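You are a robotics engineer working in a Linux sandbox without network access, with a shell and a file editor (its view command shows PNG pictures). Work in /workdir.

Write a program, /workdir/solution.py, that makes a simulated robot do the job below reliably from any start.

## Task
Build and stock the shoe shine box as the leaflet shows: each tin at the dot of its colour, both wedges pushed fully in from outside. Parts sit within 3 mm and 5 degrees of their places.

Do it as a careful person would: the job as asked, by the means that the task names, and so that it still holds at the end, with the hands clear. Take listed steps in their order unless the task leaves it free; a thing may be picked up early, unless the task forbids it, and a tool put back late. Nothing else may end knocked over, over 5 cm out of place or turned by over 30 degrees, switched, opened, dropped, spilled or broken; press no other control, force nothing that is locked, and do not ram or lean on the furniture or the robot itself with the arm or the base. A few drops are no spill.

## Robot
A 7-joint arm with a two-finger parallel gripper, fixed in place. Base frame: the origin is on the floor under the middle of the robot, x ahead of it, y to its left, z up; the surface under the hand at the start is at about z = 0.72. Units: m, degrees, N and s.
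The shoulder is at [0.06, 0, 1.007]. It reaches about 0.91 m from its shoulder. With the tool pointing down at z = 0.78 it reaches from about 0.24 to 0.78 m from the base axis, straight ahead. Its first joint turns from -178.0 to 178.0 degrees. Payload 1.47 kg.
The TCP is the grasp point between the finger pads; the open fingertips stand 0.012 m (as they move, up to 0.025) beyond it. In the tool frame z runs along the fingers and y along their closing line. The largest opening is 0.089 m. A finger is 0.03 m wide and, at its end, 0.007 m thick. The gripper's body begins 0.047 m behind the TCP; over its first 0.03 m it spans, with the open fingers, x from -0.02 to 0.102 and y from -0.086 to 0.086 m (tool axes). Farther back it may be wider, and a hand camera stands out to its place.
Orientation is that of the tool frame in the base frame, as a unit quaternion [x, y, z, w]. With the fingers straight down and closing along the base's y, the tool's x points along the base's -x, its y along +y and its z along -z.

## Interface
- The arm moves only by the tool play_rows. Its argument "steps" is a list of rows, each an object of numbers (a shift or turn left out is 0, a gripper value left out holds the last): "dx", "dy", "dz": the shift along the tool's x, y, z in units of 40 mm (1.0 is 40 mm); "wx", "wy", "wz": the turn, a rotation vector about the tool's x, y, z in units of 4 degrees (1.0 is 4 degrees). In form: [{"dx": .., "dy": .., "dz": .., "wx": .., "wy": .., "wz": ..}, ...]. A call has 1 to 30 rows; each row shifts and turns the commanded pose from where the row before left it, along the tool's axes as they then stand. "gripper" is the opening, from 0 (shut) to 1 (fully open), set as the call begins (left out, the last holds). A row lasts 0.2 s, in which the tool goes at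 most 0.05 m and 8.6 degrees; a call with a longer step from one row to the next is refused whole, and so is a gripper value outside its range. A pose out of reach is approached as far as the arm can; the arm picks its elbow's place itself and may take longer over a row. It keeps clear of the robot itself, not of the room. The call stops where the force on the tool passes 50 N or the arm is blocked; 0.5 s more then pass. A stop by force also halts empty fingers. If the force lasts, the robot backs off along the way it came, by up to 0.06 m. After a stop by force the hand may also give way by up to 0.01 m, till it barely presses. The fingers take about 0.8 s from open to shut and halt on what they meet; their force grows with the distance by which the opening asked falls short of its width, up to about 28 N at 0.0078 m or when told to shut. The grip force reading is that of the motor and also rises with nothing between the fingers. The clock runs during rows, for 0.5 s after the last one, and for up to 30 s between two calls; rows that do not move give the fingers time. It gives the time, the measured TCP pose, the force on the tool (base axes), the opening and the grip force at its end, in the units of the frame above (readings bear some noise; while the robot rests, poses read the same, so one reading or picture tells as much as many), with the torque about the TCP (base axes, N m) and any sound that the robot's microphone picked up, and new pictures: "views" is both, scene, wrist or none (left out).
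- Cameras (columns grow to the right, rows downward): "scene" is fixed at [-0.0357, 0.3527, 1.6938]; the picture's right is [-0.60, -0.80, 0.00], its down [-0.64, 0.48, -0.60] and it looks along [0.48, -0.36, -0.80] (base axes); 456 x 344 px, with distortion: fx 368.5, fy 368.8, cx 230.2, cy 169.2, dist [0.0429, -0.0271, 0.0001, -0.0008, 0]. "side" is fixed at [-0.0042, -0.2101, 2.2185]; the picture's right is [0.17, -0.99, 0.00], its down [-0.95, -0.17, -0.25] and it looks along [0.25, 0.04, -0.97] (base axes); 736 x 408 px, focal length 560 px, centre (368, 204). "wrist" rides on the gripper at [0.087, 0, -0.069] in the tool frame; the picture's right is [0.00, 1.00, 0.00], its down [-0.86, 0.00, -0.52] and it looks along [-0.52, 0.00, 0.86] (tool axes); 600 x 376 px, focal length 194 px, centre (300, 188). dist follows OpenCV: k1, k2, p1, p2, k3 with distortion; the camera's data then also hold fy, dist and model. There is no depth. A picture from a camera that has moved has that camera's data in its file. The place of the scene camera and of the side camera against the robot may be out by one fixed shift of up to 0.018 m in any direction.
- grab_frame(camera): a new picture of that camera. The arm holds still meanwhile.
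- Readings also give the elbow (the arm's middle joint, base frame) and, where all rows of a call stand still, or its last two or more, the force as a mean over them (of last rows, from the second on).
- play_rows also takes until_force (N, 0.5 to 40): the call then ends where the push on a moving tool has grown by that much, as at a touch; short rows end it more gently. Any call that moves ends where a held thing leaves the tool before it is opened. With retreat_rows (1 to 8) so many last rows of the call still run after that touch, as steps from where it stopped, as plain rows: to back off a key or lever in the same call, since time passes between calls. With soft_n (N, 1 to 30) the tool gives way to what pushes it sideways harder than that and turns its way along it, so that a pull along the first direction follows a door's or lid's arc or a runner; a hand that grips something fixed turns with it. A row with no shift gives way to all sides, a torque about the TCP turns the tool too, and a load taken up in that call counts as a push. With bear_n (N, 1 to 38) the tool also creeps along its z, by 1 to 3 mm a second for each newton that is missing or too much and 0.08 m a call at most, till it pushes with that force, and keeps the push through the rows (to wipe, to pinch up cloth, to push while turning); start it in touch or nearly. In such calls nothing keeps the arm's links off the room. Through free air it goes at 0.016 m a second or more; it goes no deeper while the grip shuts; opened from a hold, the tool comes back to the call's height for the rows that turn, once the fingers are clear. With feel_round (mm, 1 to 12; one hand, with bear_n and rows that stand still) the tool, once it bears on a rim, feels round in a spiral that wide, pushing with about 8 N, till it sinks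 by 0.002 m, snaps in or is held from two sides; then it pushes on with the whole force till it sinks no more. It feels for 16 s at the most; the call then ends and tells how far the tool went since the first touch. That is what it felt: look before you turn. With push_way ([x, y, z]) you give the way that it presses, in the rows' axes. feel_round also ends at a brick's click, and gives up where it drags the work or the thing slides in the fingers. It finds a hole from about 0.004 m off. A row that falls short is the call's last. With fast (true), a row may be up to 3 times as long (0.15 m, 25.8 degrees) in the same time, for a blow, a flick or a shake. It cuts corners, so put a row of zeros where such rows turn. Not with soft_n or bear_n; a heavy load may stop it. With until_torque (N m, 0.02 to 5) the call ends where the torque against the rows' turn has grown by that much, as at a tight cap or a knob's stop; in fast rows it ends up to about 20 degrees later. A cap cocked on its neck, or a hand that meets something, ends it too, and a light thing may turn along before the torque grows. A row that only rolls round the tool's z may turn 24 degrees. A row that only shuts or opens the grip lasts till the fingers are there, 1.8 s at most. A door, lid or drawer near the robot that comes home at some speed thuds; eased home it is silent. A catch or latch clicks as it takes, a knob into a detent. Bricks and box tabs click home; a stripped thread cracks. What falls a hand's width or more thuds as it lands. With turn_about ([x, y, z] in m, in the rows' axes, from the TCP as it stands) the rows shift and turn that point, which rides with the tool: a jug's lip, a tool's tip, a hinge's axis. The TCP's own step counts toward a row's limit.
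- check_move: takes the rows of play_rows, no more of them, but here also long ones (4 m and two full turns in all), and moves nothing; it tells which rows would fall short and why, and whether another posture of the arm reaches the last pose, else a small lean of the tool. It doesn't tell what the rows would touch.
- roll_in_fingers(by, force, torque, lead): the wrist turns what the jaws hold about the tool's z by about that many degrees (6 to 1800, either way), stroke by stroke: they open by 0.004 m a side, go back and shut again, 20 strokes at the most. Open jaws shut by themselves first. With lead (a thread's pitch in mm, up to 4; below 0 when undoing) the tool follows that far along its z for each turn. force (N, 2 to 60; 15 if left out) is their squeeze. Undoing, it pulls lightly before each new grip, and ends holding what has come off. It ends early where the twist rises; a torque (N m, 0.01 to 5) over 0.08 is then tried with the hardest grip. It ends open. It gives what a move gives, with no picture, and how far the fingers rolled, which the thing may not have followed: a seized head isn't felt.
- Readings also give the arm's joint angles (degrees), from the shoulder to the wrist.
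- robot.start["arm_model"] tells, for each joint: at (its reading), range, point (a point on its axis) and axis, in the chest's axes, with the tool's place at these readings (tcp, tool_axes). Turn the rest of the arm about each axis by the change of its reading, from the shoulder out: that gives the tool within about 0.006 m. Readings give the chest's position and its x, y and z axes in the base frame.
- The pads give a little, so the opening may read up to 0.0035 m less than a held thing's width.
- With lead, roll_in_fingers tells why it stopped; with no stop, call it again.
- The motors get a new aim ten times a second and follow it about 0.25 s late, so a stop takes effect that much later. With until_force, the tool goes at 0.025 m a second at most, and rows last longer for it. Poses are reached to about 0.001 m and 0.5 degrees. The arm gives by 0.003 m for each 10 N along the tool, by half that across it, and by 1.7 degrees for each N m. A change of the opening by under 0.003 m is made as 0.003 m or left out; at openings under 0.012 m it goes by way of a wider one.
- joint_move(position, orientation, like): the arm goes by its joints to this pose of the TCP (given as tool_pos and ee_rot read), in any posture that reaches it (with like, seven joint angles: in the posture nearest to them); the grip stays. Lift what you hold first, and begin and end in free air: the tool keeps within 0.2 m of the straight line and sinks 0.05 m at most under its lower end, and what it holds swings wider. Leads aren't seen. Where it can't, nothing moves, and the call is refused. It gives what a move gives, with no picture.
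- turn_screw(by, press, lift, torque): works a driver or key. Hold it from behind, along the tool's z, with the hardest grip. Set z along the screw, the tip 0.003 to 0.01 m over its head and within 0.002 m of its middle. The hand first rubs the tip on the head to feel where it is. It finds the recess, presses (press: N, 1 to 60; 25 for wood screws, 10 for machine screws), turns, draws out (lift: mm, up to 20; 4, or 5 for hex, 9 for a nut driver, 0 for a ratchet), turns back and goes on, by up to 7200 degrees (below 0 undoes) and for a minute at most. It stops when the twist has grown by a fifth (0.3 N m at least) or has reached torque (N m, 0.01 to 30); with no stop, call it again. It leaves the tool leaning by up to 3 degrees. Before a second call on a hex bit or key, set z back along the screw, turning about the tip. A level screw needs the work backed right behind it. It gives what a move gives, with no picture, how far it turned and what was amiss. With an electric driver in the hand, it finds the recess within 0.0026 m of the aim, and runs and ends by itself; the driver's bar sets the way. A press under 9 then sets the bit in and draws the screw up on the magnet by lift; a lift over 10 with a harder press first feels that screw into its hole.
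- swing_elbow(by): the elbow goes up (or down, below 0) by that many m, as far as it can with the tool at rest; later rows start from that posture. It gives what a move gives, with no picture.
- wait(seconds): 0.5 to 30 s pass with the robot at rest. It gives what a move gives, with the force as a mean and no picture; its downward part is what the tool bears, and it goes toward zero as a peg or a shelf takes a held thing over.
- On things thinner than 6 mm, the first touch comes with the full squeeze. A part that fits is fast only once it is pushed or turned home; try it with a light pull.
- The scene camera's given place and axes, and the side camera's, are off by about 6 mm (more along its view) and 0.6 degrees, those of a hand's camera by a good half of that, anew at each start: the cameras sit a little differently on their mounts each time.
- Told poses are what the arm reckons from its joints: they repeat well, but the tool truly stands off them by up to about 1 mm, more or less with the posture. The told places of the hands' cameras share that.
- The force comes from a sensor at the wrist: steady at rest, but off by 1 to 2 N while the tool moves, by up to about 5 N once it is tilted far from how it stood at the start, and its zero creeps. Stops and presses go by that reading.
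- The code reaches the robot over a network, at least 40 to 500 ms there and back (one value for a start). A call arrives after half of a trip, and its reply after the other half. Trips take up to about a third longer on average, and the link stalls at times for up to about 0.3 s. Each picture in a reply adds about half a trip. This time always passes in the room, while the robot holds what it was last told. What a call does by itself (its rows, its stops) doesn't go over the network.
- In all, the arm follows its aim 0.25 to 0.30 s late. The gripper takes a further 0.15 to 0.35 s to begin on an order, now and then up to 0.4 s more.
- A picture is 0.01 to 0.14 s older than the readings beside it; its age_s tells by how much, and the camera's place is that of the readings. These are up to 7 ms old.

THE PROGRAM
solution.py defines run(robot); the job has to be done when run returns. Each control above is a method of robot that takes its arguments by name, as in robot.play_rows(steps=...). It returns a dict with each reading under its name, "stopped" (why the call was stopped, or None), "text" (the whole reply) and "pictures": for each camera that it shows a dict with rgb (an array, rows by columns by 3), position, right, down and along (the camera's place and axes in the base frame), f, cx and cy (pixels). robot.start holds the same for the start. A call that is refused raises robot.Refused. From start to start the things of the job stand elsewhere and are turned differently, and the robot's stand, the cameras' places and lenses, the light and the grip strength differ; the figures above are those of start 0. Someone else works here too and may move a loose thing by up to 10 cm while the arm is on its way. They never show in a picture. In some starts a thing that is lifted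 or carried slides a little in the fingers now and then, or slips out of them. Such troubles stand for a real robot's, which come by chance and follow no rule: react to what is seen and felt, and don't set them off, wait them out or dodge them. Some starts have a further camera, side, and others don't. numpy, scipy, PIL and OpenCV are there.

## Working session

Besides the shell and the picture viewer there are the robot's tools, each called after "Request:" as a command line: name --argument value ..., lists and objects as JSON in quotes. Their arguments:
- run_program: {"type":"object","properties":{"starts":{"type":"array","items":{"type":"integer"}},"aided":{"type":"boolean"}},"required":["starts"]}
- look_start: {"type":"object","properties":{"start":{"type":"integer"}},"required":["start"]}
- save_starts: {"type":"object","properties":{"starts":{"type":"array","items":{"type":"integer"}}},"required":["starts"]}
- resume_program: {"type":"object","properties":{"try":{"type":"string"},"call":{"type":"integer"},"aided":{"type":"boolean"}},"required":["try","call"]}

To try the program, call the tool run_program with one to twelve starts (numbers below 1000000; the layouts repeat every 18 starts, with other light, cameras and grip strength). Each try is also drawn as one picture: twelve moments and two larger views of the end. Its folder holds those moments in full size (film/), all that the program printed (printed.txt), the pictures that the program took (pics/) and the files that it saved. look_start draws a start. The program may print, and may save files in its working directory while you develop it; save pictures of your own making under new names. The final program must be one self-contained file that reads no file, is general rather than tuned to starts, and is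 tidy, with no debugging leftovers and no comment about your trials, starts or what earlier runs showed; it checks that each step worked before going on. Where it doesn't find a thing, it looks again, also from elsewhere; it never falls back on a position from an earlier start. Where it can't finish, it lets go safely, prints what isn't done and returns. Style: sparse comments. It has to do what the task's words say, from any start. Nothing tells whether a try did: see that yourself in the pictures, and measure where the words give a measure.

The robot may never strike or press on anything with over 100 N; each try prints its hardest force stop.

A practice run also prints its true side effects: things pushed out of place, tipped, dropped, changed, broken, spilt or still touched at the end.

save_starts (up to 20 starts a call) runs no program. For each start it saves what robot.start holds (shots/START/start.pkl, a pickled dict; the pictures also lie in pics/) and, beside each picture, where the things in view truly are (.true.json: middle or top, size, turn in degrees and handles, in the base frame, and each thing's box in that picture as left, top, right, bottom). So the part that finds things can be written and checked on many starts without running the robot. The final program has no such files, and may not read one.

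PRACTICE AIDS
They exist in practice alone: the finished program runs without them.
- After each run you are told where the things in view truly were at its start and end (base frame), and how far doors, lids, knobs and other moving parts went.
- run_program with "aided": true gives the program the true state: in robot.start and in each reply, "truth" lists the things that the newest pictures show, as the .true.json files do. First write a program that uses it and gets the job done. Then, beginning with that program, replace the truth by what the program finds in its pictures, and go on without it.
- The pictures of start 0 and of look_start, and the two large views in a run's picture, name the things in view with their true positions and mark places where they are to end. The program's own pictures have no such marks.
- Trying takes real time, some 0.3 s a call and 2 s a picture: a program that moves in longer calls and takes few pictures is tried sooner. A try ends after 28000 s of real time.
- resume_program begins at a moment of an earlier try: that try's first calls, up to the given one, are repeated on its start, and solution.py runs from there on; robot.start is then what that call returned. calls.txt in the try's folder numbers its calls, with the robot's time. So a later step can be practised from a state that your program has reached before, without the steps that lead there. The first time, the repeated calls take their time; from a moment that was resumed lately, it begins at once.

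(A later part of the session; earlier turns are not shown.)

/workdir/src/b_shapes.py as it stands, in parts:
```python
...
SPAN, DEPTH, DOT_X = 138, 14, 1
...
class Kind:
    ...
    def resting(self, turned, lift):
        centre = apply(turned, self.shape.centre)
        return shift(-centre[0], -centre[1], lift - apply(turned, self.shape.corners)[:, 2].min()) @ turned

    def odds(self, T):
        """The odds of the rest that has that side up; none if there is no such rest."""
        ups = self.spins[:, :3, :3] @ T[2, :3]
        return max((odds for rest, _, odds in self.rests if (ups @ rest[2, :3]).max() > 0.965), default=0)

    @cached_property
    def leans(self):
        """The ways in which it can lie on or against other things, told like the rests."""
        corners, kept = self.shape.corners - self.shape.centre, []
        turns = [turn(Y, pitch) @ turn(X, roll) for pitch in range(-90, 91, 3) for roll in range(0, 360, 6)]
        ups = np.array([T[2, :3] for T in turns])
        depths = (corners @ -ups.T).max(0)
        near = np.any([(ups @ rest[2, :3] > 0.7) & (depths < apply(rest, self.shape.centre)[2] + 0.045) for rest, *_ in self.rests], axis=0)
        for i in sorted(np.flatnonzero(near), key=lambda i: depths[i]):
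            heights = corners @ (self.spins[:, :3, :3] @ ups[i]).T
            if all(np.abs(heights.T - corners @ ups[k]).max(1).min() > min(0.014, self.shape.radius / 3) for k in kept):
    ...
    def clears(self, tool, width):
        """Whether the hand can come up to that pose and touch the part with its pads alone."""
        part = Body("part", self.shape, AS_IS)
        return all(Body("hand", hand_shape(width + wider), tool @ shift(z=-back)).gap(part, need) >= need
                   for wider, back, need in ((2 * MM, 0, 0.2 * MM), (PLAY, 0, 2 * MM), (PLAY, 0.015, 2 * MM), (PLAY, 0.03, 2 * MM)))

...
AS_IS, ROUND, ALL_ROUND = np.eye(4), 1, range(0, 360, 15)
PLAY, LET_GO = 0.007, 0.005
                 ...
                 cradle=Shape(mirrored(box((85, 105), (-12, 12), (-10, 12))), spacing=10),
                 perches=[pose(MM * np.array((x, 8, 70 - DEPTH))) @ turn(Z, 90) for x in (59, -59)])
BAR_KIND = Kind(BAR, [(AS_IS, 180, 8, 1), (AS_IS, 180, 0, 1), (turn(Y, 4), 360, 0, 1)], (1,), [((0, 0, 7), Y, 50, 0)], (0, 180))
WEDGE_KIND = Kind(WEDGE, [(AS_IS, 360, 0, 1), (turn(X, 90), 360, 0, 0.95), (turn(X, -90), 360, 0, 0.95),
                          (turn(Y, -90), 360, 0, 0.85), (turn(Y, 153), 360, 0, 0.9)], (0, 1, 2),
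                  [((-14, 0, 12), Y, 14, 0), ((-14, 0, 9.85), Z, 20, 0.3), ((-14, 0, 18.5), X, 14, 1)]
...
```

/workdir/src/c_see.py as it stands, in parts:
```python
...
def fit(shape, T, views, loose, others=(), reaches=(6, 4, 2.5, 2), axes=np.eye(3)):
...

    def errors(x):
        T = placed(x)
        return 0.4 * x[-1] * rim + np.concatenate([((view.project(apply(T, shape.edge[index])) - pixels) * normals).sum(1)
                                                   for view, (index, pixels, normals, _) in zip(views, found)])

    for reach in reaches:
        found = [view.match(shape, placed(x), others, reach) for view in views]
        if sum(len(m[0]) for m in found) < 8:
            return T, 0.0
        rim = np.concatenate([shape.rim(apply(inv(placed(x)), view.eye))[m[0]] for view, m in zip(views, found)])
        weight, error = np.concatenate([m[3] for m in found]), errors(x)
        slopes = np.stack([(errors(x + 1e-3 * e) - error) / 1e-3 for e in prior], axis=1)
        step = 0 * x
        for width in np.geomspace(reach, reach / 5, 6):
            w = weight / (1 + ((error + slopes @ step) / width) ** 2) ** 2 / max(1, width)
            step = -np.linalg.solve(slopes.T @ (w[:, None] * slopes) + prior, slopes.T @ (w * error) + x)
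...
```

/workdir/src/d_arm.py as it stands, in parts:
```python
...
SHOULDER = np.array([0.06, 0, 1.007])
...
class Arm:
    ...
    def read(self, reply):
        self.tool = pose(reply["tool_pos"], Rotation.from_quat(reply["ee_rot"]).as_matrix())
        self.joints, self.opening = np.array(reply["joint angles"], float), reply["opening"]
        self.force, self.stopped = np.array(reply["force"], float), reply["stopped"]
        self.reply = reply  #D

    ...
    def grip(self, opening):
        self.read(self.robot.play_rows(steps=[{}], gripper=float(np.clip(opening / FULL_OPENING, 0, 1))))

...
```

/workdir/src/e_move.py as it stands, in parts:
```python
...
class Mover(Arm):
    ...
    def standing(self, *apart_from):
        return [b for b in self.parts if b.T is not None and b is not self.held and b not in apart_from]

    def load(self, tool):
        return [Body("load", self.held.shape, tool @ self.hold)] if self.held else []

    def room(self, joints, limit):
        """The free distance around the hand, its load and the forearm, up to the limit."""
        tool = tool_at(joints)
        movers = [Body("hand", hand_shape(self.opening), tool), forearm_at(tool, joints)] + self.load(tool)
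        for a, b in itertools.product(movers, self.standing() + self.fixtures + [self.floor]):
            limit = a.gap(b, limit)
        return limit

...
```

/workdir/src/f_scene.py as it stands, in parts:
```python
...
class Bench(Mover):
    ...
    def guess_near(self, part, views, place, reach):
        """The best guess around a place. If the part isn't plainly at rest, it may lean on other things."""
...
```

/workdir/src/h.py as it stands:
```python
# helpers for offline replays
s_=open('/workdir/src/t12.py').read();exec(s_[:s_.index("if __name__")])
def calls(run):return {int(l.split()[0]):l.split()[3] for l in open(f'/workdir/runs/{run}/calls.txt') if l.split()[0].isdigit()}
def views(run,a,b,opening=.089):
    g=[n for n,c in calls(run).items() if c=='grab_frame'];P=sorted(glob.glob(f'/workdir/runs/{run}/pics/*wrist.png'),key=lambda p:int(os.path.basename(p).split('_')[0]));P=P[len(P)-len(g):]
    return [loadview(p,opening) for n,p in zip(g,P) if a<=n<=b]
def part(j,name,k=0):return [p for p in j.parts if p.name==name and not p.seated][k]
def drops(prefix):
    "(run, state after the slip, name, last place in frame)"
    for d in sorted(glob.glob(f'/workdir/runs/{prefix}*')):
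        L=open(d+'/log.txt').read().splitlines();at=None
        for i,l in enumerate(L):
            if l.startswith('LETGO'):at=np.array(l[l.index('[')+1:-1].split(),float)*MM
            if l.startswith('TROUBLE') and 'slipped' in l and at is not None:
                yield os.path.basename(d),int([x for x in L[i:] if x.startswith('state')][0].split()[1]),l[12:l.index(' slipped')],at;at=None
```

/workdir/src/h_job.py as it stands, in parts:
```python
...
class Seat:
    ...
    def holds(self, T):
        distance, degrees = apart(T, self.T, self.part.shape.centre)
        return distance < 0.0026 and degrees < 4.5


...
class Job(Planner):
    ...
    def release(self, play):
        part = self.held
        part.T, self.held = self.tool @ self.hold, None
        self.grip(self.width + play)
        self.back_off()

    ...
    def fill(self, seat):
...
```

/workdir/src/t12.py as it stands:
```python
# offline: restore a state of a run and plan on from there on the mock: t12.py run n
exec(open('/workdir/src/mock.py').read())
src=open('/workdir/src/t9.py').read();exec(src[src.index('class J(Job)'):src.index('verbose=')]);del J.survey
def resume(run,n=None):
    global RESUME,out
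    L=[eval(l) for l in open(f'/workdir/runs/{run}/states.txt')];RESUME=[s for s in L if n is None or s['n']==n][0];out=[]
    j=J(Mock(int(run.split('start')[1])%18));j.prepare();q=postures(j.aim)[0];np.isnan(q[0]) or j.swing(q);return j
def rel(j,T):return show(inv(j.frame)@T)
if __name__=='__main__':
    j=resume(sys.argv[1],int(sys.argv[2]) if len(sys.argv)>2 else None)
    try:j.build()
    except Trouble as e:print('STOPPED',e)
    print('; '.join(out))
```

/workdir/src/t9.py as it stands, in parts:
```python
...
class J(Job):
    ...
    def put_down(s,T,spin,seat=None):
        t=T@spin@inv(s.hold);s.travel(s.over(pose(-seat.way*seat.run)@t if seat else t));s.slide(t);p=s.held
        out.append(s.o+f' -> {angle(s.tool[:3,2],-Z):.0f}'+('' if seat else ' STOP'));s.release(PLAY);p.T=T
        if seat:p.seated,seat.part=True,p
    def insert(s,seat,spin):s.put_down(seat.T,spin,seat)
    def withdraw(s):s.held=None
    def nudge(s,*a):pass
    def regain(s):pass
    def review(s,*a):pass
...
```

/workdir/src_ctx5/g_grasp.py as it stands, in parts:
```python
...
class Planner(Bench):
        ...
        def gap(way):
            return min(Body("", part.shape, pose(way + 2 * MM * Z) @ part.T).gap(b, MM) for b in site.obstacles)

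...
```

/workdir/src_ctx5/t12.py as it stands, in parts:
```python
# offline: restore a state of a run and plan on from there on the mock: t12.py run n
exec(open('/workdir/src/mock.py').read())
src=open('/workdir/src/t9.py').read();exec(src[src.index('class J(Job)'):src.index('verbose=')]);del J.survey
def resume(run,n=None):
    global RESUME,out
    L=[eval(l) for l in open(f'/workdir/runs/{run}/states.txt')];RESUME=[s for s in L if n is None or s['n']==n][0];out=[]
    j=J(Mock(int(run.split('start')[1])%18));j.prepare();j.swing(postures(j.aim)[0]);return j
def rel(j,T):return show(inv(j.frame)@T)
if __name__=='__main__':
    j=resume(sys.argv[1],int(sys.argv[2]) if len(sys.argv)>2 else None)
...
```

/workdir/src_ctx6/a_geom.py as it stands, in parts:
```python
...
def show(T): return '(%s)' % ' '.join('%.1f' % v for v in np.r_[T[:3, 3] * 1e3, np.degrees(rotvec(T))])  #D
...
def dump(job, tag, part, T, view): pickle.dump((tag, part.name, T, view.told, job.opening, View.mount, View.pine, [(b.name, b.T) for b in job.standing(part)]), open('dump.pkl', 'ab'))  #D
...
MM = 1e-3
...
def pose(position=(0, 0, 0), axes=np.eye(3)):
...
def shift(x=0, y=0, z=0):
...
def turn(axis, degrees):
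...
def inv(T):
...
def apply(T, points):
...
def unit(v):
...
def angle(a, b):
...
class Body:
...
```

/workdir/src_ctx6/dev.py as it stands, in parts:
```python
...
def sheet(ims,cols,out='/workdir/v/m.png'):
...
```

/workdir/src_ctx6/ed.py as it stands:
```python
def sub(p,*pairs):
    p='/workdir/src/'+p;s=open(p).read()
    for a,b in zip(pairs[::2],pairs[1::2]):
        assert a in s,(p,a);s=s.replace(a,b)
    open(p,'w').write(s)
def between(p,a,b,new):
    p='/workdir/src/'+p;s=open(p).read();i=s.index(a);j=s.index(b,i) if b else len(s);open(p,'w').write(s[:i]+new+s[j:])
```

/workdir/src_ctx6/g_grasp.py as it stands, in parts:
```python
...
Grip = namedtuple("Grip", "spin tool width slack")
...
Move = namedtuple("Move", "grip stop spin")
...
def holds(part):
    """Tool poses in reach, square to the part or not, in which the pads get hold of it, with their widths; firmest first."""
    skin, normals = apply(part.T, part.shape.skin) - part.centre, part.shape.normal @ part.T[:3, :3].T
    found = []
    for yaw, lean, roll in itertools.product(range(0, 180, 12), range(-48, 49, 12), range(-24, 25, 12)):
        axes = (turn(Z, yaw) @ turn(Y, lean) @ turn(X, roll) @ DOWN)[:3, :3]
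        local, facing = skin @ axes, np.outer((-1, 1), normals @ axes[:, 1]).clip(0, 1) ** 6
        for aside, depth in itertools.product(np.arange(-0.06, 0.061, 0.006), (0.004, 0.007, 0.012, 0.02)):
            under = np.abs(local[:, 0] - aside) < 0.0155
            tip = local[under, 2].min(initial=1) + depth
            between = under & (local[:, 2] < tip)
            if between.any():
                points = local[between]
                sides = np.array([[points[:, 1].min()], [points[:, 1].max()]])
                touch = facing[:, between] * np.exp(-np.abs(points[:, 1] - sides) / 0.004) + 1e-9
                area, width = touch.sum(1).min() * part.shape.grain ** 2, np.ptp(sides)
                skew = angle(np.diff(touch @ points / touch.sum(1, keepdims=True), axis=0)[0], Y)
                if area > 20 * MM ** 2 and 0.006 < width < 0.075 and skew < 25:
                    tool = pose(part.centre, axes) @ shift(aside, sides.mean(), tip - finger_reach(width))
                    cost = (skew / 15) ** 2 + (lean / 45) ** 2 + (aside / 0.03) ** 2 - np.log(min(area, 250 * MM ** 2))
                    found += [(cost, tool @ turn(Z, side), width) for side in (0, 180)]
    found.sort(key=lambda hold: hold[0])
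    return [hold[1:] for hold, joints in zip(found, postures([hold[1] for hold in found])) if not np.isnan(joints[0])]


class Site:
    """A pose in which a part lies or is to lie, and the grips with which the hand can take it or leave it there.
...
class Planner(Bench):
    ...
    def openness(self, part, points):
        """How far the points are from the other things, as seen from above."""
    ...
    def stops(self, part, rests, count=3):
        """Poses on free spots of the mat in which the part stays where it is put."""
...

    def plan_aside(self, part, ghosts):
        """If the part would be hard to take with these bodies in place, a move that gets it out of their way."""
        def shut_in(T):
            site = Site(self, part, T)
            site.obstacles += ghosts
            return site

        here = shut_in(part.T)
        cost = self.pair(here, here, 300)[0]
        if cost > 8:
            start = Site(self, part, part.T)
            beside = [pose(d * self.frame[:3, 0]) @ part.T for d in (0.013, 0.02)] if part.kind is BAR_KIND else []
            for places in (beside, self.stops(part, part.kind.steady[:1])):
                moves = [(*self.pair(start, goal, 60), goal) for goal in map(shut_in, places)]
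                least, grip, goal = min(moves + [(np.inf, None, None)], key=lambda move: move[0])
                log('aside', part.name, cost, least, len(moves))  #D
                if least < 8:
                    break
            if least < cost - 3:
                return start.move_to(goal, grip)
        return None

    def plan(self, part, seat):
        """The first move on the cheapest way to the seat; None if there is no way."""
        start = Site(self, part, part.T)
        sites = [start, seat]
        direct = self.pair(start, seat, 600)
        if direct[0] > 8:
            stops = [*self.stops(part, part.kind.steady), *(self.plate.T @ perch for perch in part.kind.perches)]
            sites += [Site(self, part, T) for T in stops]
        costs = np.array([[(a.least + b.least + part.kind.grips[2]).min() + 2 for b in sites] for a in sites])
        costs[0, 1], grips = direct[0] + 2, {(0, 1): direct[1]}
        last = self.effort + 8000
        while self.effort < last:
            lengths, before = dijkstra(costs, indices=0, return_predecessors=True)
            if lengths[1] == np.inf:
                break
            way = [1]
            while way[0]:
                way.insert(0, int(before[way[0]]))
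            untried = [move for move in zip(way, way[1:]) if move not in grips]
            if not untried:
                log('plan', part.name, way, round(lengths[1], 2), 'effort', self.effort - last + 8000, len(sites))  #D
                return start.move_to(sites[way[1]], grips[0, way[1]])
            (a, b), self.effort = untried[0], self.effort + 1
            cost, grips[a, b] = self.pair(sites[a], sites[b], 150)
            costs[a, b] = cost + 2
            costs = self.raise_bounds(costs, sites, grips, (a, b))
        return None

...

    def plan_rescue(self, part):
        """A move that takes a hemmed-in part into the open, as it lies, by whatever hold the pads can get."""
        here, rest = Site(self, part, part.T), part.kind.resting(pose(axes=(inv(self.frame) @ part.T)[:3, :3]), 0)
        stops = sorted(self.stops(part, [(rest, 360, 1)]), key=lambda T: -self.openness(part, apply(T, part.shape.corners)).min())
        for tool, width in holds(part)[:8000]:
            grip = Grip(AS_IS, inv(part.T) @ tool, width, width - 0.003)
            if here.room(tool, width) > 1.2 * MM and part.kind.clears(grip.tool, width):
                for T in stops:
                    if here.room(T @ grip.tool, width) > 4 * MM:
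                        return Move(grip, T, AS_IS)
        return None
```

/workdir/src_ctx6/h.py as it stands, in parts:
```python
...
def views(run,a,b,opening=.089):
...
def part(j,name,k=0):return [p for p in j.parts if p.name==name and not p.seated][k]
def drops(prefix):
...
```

View /workdir/v/m.png

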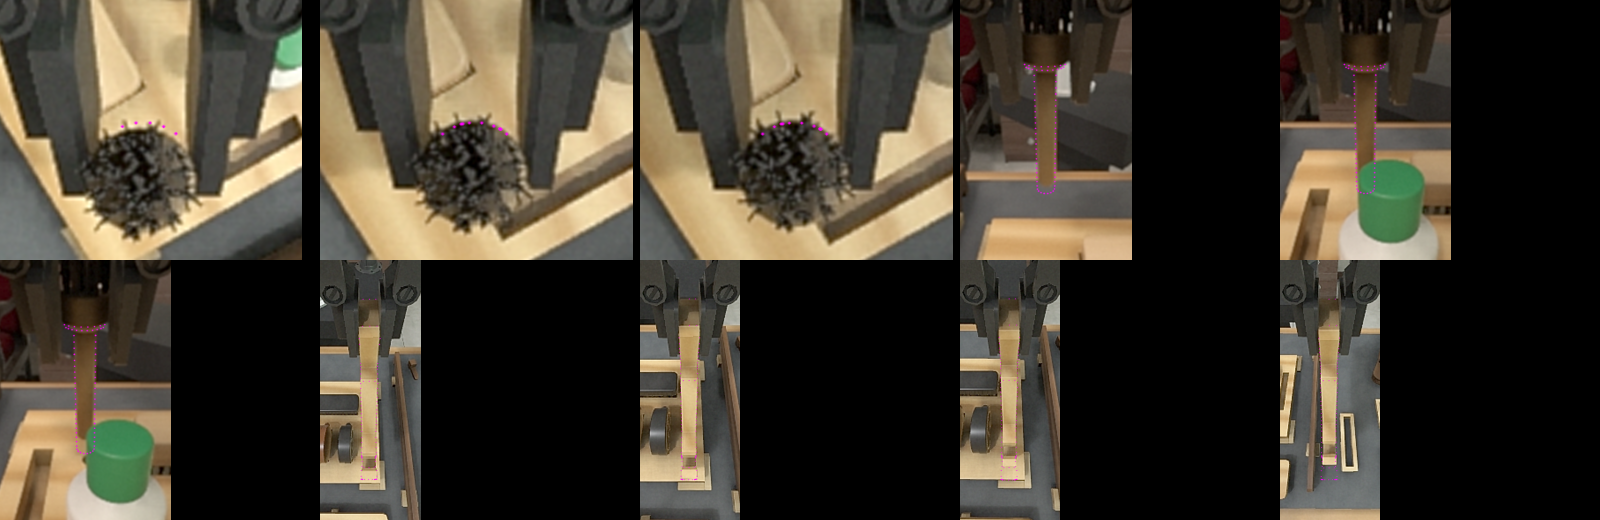

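```bash
cd /workdir; export OMP_NUM_THREADS=1 OPENBLAS_NUM_THREADS=1; python - <<'E'
exec(open('/workdir/src/ed.py').read())
sub('c_see.py','for m in found) < 8:','for m in found) < 14:')
sub('g_grasp.py','''        for aside, depth in itertools.product(np.arange(-0.06, 0.061, 0.006), (0.004, 0.007, 0.012, 0.02)):
''','''        for aside, depth in itertools.product(np.linspace(-1, 1, 21) * (part.shape.radius + 0.008), (0.004, 0.007, 0.012, 0.02)):
''','(aside / 0.03) ** 2 - np.log','min(2, (aside / 0.03) ** 2) + abs(aside) / 0.05 - np.log')
E
cat > src/t21.py <<'E'
# offline: find a dropped part in the recorded views (cached), then plan it to its seat on the mock
exec(open('/workdir/src/h.py').read())
log=lambda *a,**k:None
D=list(drops('017'))
def case(i):
    run,n,name,at=D[i];j=resume(run,n);p=[p for p in j.parts if p.name==name and p.T is None][0];f=f'v/drop{i}.pkl'
    if not os.path.exists(f):pickle.dump(j.guess_near(p,views(run,n,n+14,0)[:3],apply(j.frame,(*at[:2],0)),.2).T,open(f,'wb'))
    p.T=pickle.load(open(f,'rb'));seat=[s for t in j.steps for s in t if p in s.choices and not s.part][0];seat.choices=[p];return j,p,seat
if __name__=='__main__':
  for i in map(int,sys.argv[1:]):
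    j,p,seat=case(i);seat.put_off=1;t=time.time();c=(apply(inv(j.frame),p.centre)*1e3).round()
    try:j.fill(seat)
    except Trouble as e:out.append(str(e))
    print(i,c,'%.0f s'%(time.time()-t),'; '.join(out),flush=True)
E
(python src/t21.py 2 5 10 11 17 > v/o1.txt 2>&1 &  python src/t21.py 18 24 29 41 27 > v/o2.txt 2>&1; wait); cat v/o1.txt v/o2.txt
```

```text
2 [131. 376.   8.] 3 s brown tin tilt 15 w56 -> 15
5 [ 11. 183.  -9.] 7 s slat tilt 12 w14 -> 12 STOP; no grip gets the slat to its place
10 [  53. -290.   -7.] 29 s bottle tilt 42 w30 -> 42 STOP; bottle tilt 1 w30 -> 0 STOP; bottle tilt 45 w30 -> 45
11 [ 118. -353.   31.] 1 s dauber tilt 15 w22 -> 0
17 [  15. -185.   -7.] 17 s no grip gets the slat to its place
18 [-99. -74. -15.] 27 s wedge tilt 0 w10 -> 0 STOP; wedge tilt 4 w20 -> 0 STOP; wedge tilt 60 w14 -> 30 STOP; wedge tilt 0 w14 -> 0
24 [  13. -183.   -8.] 8 s slat tilt 27 w12 -> 27 STOP; no grip gets the slat to its place
29 [  31. -131.   38.] 0 s end panel tilt 12 w30 -> 30
41 [ -62. -188.  -16.] 7 s wedge tilt 24 w15 -> 24 STOP; no grip gets the wedge to its place
27 [  44. -396.   -8.] 10 s black brush tilt 47 w35 -> 45 STOP; black brush tilt 45 w33 -> 45
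```

```bash
cd /workdir; export OMP_NUM_THREADS=1 OPENBLAS_NUM_THREADS=1; python - <<'E'
exec(open('/workdir/src/ed.py').read())
sub('b_shapes.py','(turn(Y, 153), 360, 0, 0.9)], (0, 1, 2),','(turn(Y, 153), 360, 0, 0.9)], (0, 1, 2, 3),')
E
cat src/t17.py; cat > src/t14.py <<'E'
exec(open('/workdir/src/t21.py').read().split("if __name__")[0])
j,p,seat=case(17);t=time.time();H=holds(p);print(len(H),time.time()-t);here=Site(j,p,p.T);k=0
for i,(tool,w) in enumerate(H):
    if here.room(tool,w)>1.2*MM:
        c=p.kind.clears(inv(p.T)@tool,w);k+=1
        if c:print(i,k,show(inv(j.frame)@tool),w,time.time()-t);break
print(k,time.time()-t)
E
(python src/t14.py > v/o1.txt 2>&1 & timeout 500 python src/t17.py wedge 4 5 > v/o2.txt 2>&1; wait); cat v/o1.txt v/o2.txt
```

```text
# offline: put a part at a random place in a given rest, and plan its step: t17.py name rest count [seed]
s_=open('/workdir/src/t12.py').read();exec(s_[:s_.index("if __name__")])
import io,contextlib
name,ri,count=sys.argv[1],int(sys.argv[2]),int(sys.argv[3]);rng=np.random.default_rng(int(sys.argv[4]) if len(sys.argv)>4 else 0)
log=lambda *a,**k:None
runs=['016_start%d'%k for k in (57,58,62,63,66,69,70)]
for it in range(count):
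    run=runs[it%7];j=resume(run);S=sum(j.steps,[]);idx=max(i for i,s in enumerate(S) if name in s.name)
    n=[st['n'] for st in map(eval,open(f'/workdir/runs/{run}/states.txt')) if all(st['seats'][:idx]) and not st['seats'][idx]][-1]
    j=resume(run,n);seat=sum(j.steps,[])[idx];step=[t for t in j.steps if seat in t][0];p=[p for p in seat.choices if not p.seated][0]
    a,b=apply(inv(j.frame),p.centre if p.T is not None else p.last_place if p.last_place is not None else seat.T[:3,3]),apply(inv(j.frame),seat.T[:3,3])
    for _ in range(3000):
        xy=(a+(b-a)*rng.random())[:2]+rng.normal(0,.05,2);T=j.frame@shift(*xy,float(j.ground(xy[0],xy[1])))@turn(Z,rng.random()*360)@p.kind.rests[ri][0]
        if min(Body('',p.shape,shift(z=.001)@T).gap(o,.001) for o in j.standing(p)+j.cradles+j.fixtures)>0 and abs(xy[0])<.17:break
    else:print('no place');continue
    p.T=T;t=time.time();j.review=lambda *a:None
    try:
        with contextlib.redirect_stdout(io.StringIO()):j.complete(step)
        r='ok'
    except Trouble as e:r='FAIL '+str(e)
    print(run[-2:],(xy*1e3).round(),r,round(time.time()-t),'s', '; '.join(o.split('tilt ')[1] for o in out if name in o),flush=True)
4797 2.8415966033935547
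91 1 (-138.5 -216.4 26.2 -116.4 -133.0 -26.2) 0.013989636883844886 4.127636671066284
1 4.127662897109985
57 [ -6. -64.] FAIL no grip gets the wedge to its place 89 s 
58 [ -73. -225.] FAIL no grip gets the wedge to its place 68 s 12 w14 -> 12 STOP; 0 w14 -> 0 STOP; 0 w14 -> 0 STOP; 0 w14 -> 0 STOP; 0 w14 -> 0 STOP; 0 w14 -> 0 STOP; 0 w14 -> 0 STOP; 0 w14 -> 0 STOP
62 [ -33. -236.] FAIL no grip gets the wedge to its place 79 s 12 w13 -> 12 STOP; 12 w13 -> 12 STOP; 12 w13 -> 12 STOP; 12 w13 -> 12 STOP; 12 w13 -> 12 STOP; 12 w13 -> 12 STOP; 12 w13 -> 12 STOP; 12 w13 -> 12 STOP
63 [   4. -174.] FAIL no grip gets the wedge to its place 80 s 33 w17 -> 33 STOP; 12 w13 -> 12 STOP; 0 w14 -> 0 STOP; 0 w14 -> 0 STOP; 0 w14 -> 0 STOP; 0 w14 -> 0 STOP; 0 w14 -> 0 STOP; 0 w14 -> 0 STOP
66 [ -21. -233.] FAIL no grip gets the wedge to its place 80 s 0 w14 -> 0 STOP; 12 w14 -> 12 STOP; 12 w14 -> 12 STOP; 12 w14 -> 12 STOP; 12 w14 -> 12 STOP; 12 w14 -> 12 STOP; 12 w14 -> 12 STOP; 12 w14 -> 12 STOP
```

```bash
cd /workdir; export OMP_NUM_THREADS=1 OPENBLAS_NUM_THREADS=1; cat > src/t14.py <<'E'
exec(open('/workdir/src/t21.py').read().split("if __name__")[0])
def top(j,extra=(),size=.6):
    im=np.full((int(620*size),int(1300*size),3),255,'u1')
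    for b,c in [(j.supports[0],(220,220,220))]+[(b,(0,150,200)) for b in j.standing()]+[(b,(0,160,0)) for b in j.cradles]+[(b,(0,0,255)) for b in extra]:
        for pc in b.shape.pieces:
            q=apply(inv(j.frame)@b.T,pc)*1e3;cv2.polylines(im,[cv2.convexHull(np.int32(np.c_[560-q[:,1],280-q[:,0]]*size))],True,c)
    q=apply(inv(j.frame),SHOULDER)*1e3;cv2.circle(im,(int((560-q[1])*size),int((280-q[0])*size)),int(240*size),(255,0,0));return im
ims=[]
for i in (17,5,24):
    j,p,seat=case(i);rest=p.kind.rests[1]
    S=list(j.stops(p,[rest]));print(i,len(S),len(list(j.stops(p,p.kind.steady))));ims.append(top(j,[Body('',p.shape,T) for T in S[:8]]))
sheet(ims,2)
E
python src/t14.py; sed -n '/^def top/,/^ims/p' src/t14.py | head -n -1 >> src/h.py
```

```text
17 0 3
5 5 6
24 6 5
```

View /workdir/v/m.png

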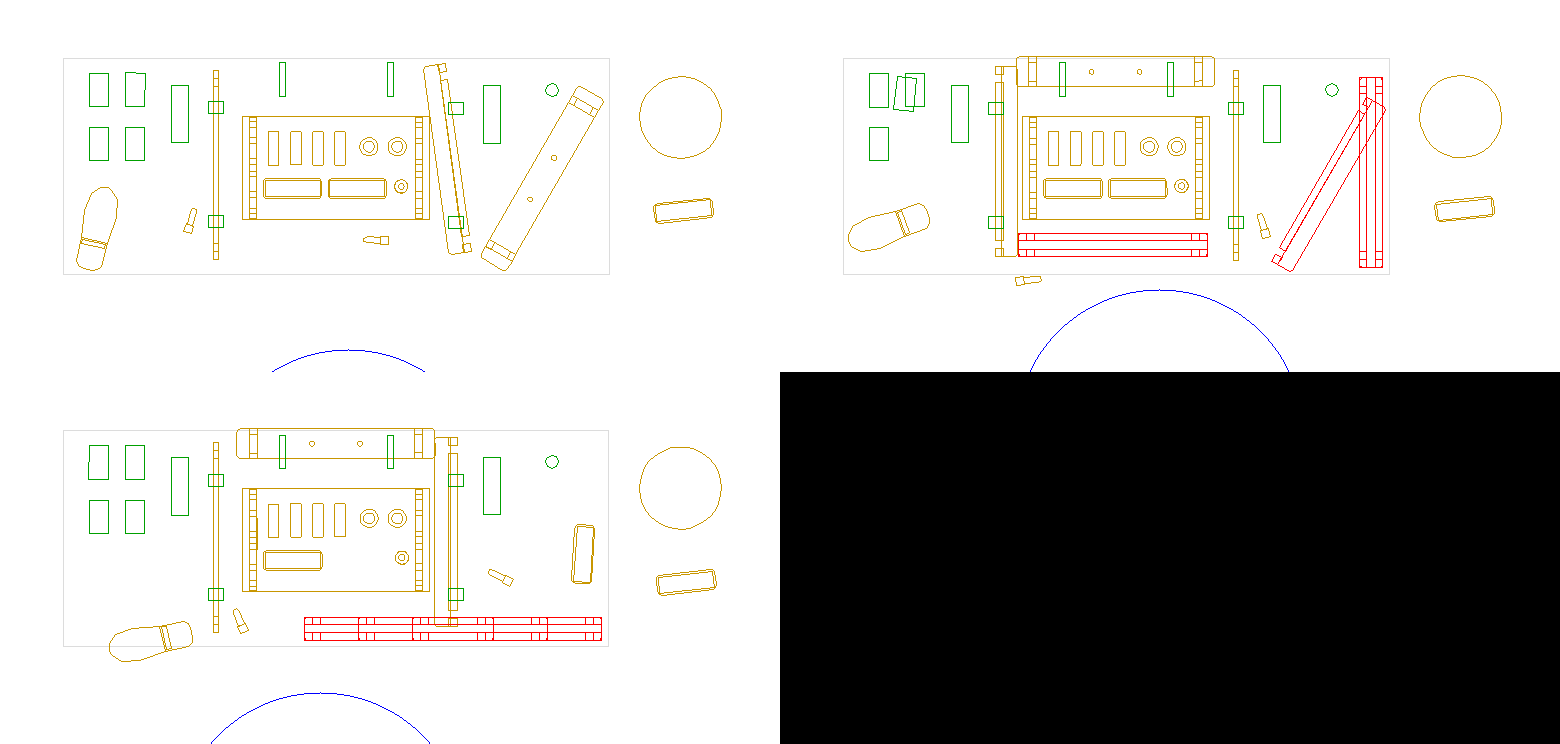

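```bash
cd /workdir; export OMP_NUM_THREADS=1 OPENBLAS_NUM_THREADS=1; python - <<'E'
exec(open('/workdir/src/ed.py').read())
sub('b_shapes.py','''perches=[pose(MM * np.array((x, 8, 70 - DEPTH))) @ turn(Z, 90) for x in (59, -59)])''',
'''perches=[pose(MM * np.array((x, 8, z - DEPTH))) @ turn(Y, tip) @ turn(Z, yaw) for yaw in (90, -90)
                          for x, z, tip in ((59, 70, 0), (-59, 70, 0), (-53, 74, -90))])''',
'''    @cached_property
    def leans(self):
''','''    def tipped(self, rest, T):
        """A pose from which the part topples into the rest, on the way to it from T."""
        up = max(self.spins[:, :3, :3] @ T[2, :3], key=lambda up: up @ rest[2, :3])
        return self.resting(rest @ turn(unit(np.cross(up, rest[2, :3])), min(22, angle(up, rest[2, :3]))), 0)

    @cached_property
    def leans(self):
''')
sub('g_grasp.py','''            stops = [*self.stops(part, part.kind.steady), *(self.plate.T @ perch for perch in part.kind.perches)]
            sites += [Site(self, part, T) for T in stops]
''','''            sites += [Site(self, part, T) for T in [*self.stops(part, part.kind.steady), *self.perches(part)]]
''','''    def plan_aside(self''','''    def perches(self, part):
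        bodies = [Body(part.name, part.shape, self.plate.T @ perch) for perch in part.kind.perches]
        return [body.T for body in bodies if all(body.gap(other, 0) > -0.002 for other in self.standing(part))]

    def plan_aside(self''')
between('g_grasp.py','    def plan_rescue(',None,'''    def plan_rescue(self, part):
        """A move by whatever hold the pads can get: into the open, and as near to a steady rest as the hand can turn the part."""
        kind, here = part.kind, Site(self, part, part.T)
        grips = [Grip(AS_IS, inv(part.T) @ tool, width, width - 0.003) for tool, width in holds(part)]
        tools = np.reshape([grip.tool for grip in grips], (-1, 4, 4))

        @lru_cache(None)
        def free(i):
            return here.room(part.T @ tools[i], grips[i].width) > 1.2 * MM and kind.clears(tools[i], grips[i].width)

        rests = [rest for rest, *_ in kind.steady] + [kind.tipped(rest, part.T) for rest, *_ in kind.steady]
        rests += [kind.resting(pose(axes=(inv(self.frame) @ part.T)[:3, :3]), 0)]
        choices = [sorted(self.stops(part, [(rest, 360, 1)]), key=lambda T: -self.openness(part, apply(T, part.shape.corners)).min())
                   for rest in rests] + [[T] for T in self.perches(part)]
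        for stops in filter(None, choices):
            spin = max(kind.spins, key=lambda spin: stops[0][2, :3] @ spin[:3, :3] @ part.T[2, :3])
            _, level, down = (stops[0] @ spin @ tools)[:, 2, :3].T
            for i in itertools.islice(filter(free, np.flatnonzero((down < -0.55) & (np.abs(level) < 0.5))), 60):
                for T in stops:
                    if here.room(T @ spin @ tools[i], grips[i].width) > 2 * MM:
                        return Move(grips[i], T, spin)
        return None
''')
sub('t9.py','''s.release(PLAY);p.T=T
''','''s.release(PLAY);p.T=T
        if not seat:
            r=max((r@S for r,*_ in p.kind.rests for S in p.kind.spins),key=lambda r:r[2,:3]@T[2,:3]);a=angle(r[2,:3],T[2,:3])
            if a>8:
                m=pose(p.centre);p.T=m@turn(unit(np.cross(T[:3,:3]@r[2,:3],Z)),a)@inv(m)@T;p.T=shift(z=Body('',p.shape,T).bottom-p.bottom)@p.T;out[-1]+=' topples %.0f'%a
''')
E
(python src/t21.py 5 17 24 41 10 18 > v/o1.txt 2>&1 & timeout 550 python src/t17.py wedge 4 5 > v/o2.txt 2>&1; wait); cat v/o1.txt v/o2.txt | cut -c1-250
```

```text
5 [ 11. 183.  -9.] 12 s slat tilt 12 w14 -> 12 STOP topples 30; slat tilt 0 w38 -> 0 STOP; slat tilt 90 w8 -> 15
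17 [  15. -185.   -7.] 9 s slat tilt 12 w41 -> 3 STOP; slat tilt 90 w8 -> 15
24 [  13. -183.   -8.] 11 s slat tilt 27 w12 -> 27 STOP topples 26; slat tilt 0 w38 -> 0 STOP; slat tilt 90 w8 -> 30
41 [ -62. -188.  -16.] 12 s wedge tilt 36 w14 -> 36 STOP; no grip gets the wedge to its place
10 [  53. -290.   -7.] 16 s bottle tilt 33 w30 -> 33 STOP; bottle tilt 45 w30 -> 45
18 [-99. -74. -15.] 15 s wedge tilt 0 w10 -> 4 STOP; wedge tilt 30 w14 -> 60 STOP; wedge tilt 0 w14 -> 0
57 [ -6. -64.] FAIL no grip gets the wedge to its place 141 s 
58 [ -73. -225.] ok 57 s 0 w14 -> 0 STOP; 48 w14 -> 47 STOP topples 22; 36 w9 -> 54 STOP; 30 w14 -> 60 STOP; 0 w14 -> 0
62 [ -33. -236.] ok 45 s 48 w13 -> 47 STOP topples 22; 52 w10 -> 43 STOP; 60 w14 -> 30 STOP; 0 w14 -> 0
63 [   4. -174.] ok 64 s 27 w18 -> 27 STOP; 48 w13 -> 47 STOP topples 22; 36 w9 -> 54 STOP; 0 w20 -> 0 STOP; 60 w14 -> 30 STOP; 0 w14 -> 0
66 [ -21. -233.] FAIL no grip gets the wedge to its place 68 s 0 w15 -> 0 STOP; 0 w14 -> 0 STOP; 0 w14 -> 0 STOP; 0 w14 -> 0 STOP; 0 w14 -> 0 STOP; 0 w14 -> 0 STOP; 0 w14 -> 0 STOP; 0 w14 -> 0 STOP
```

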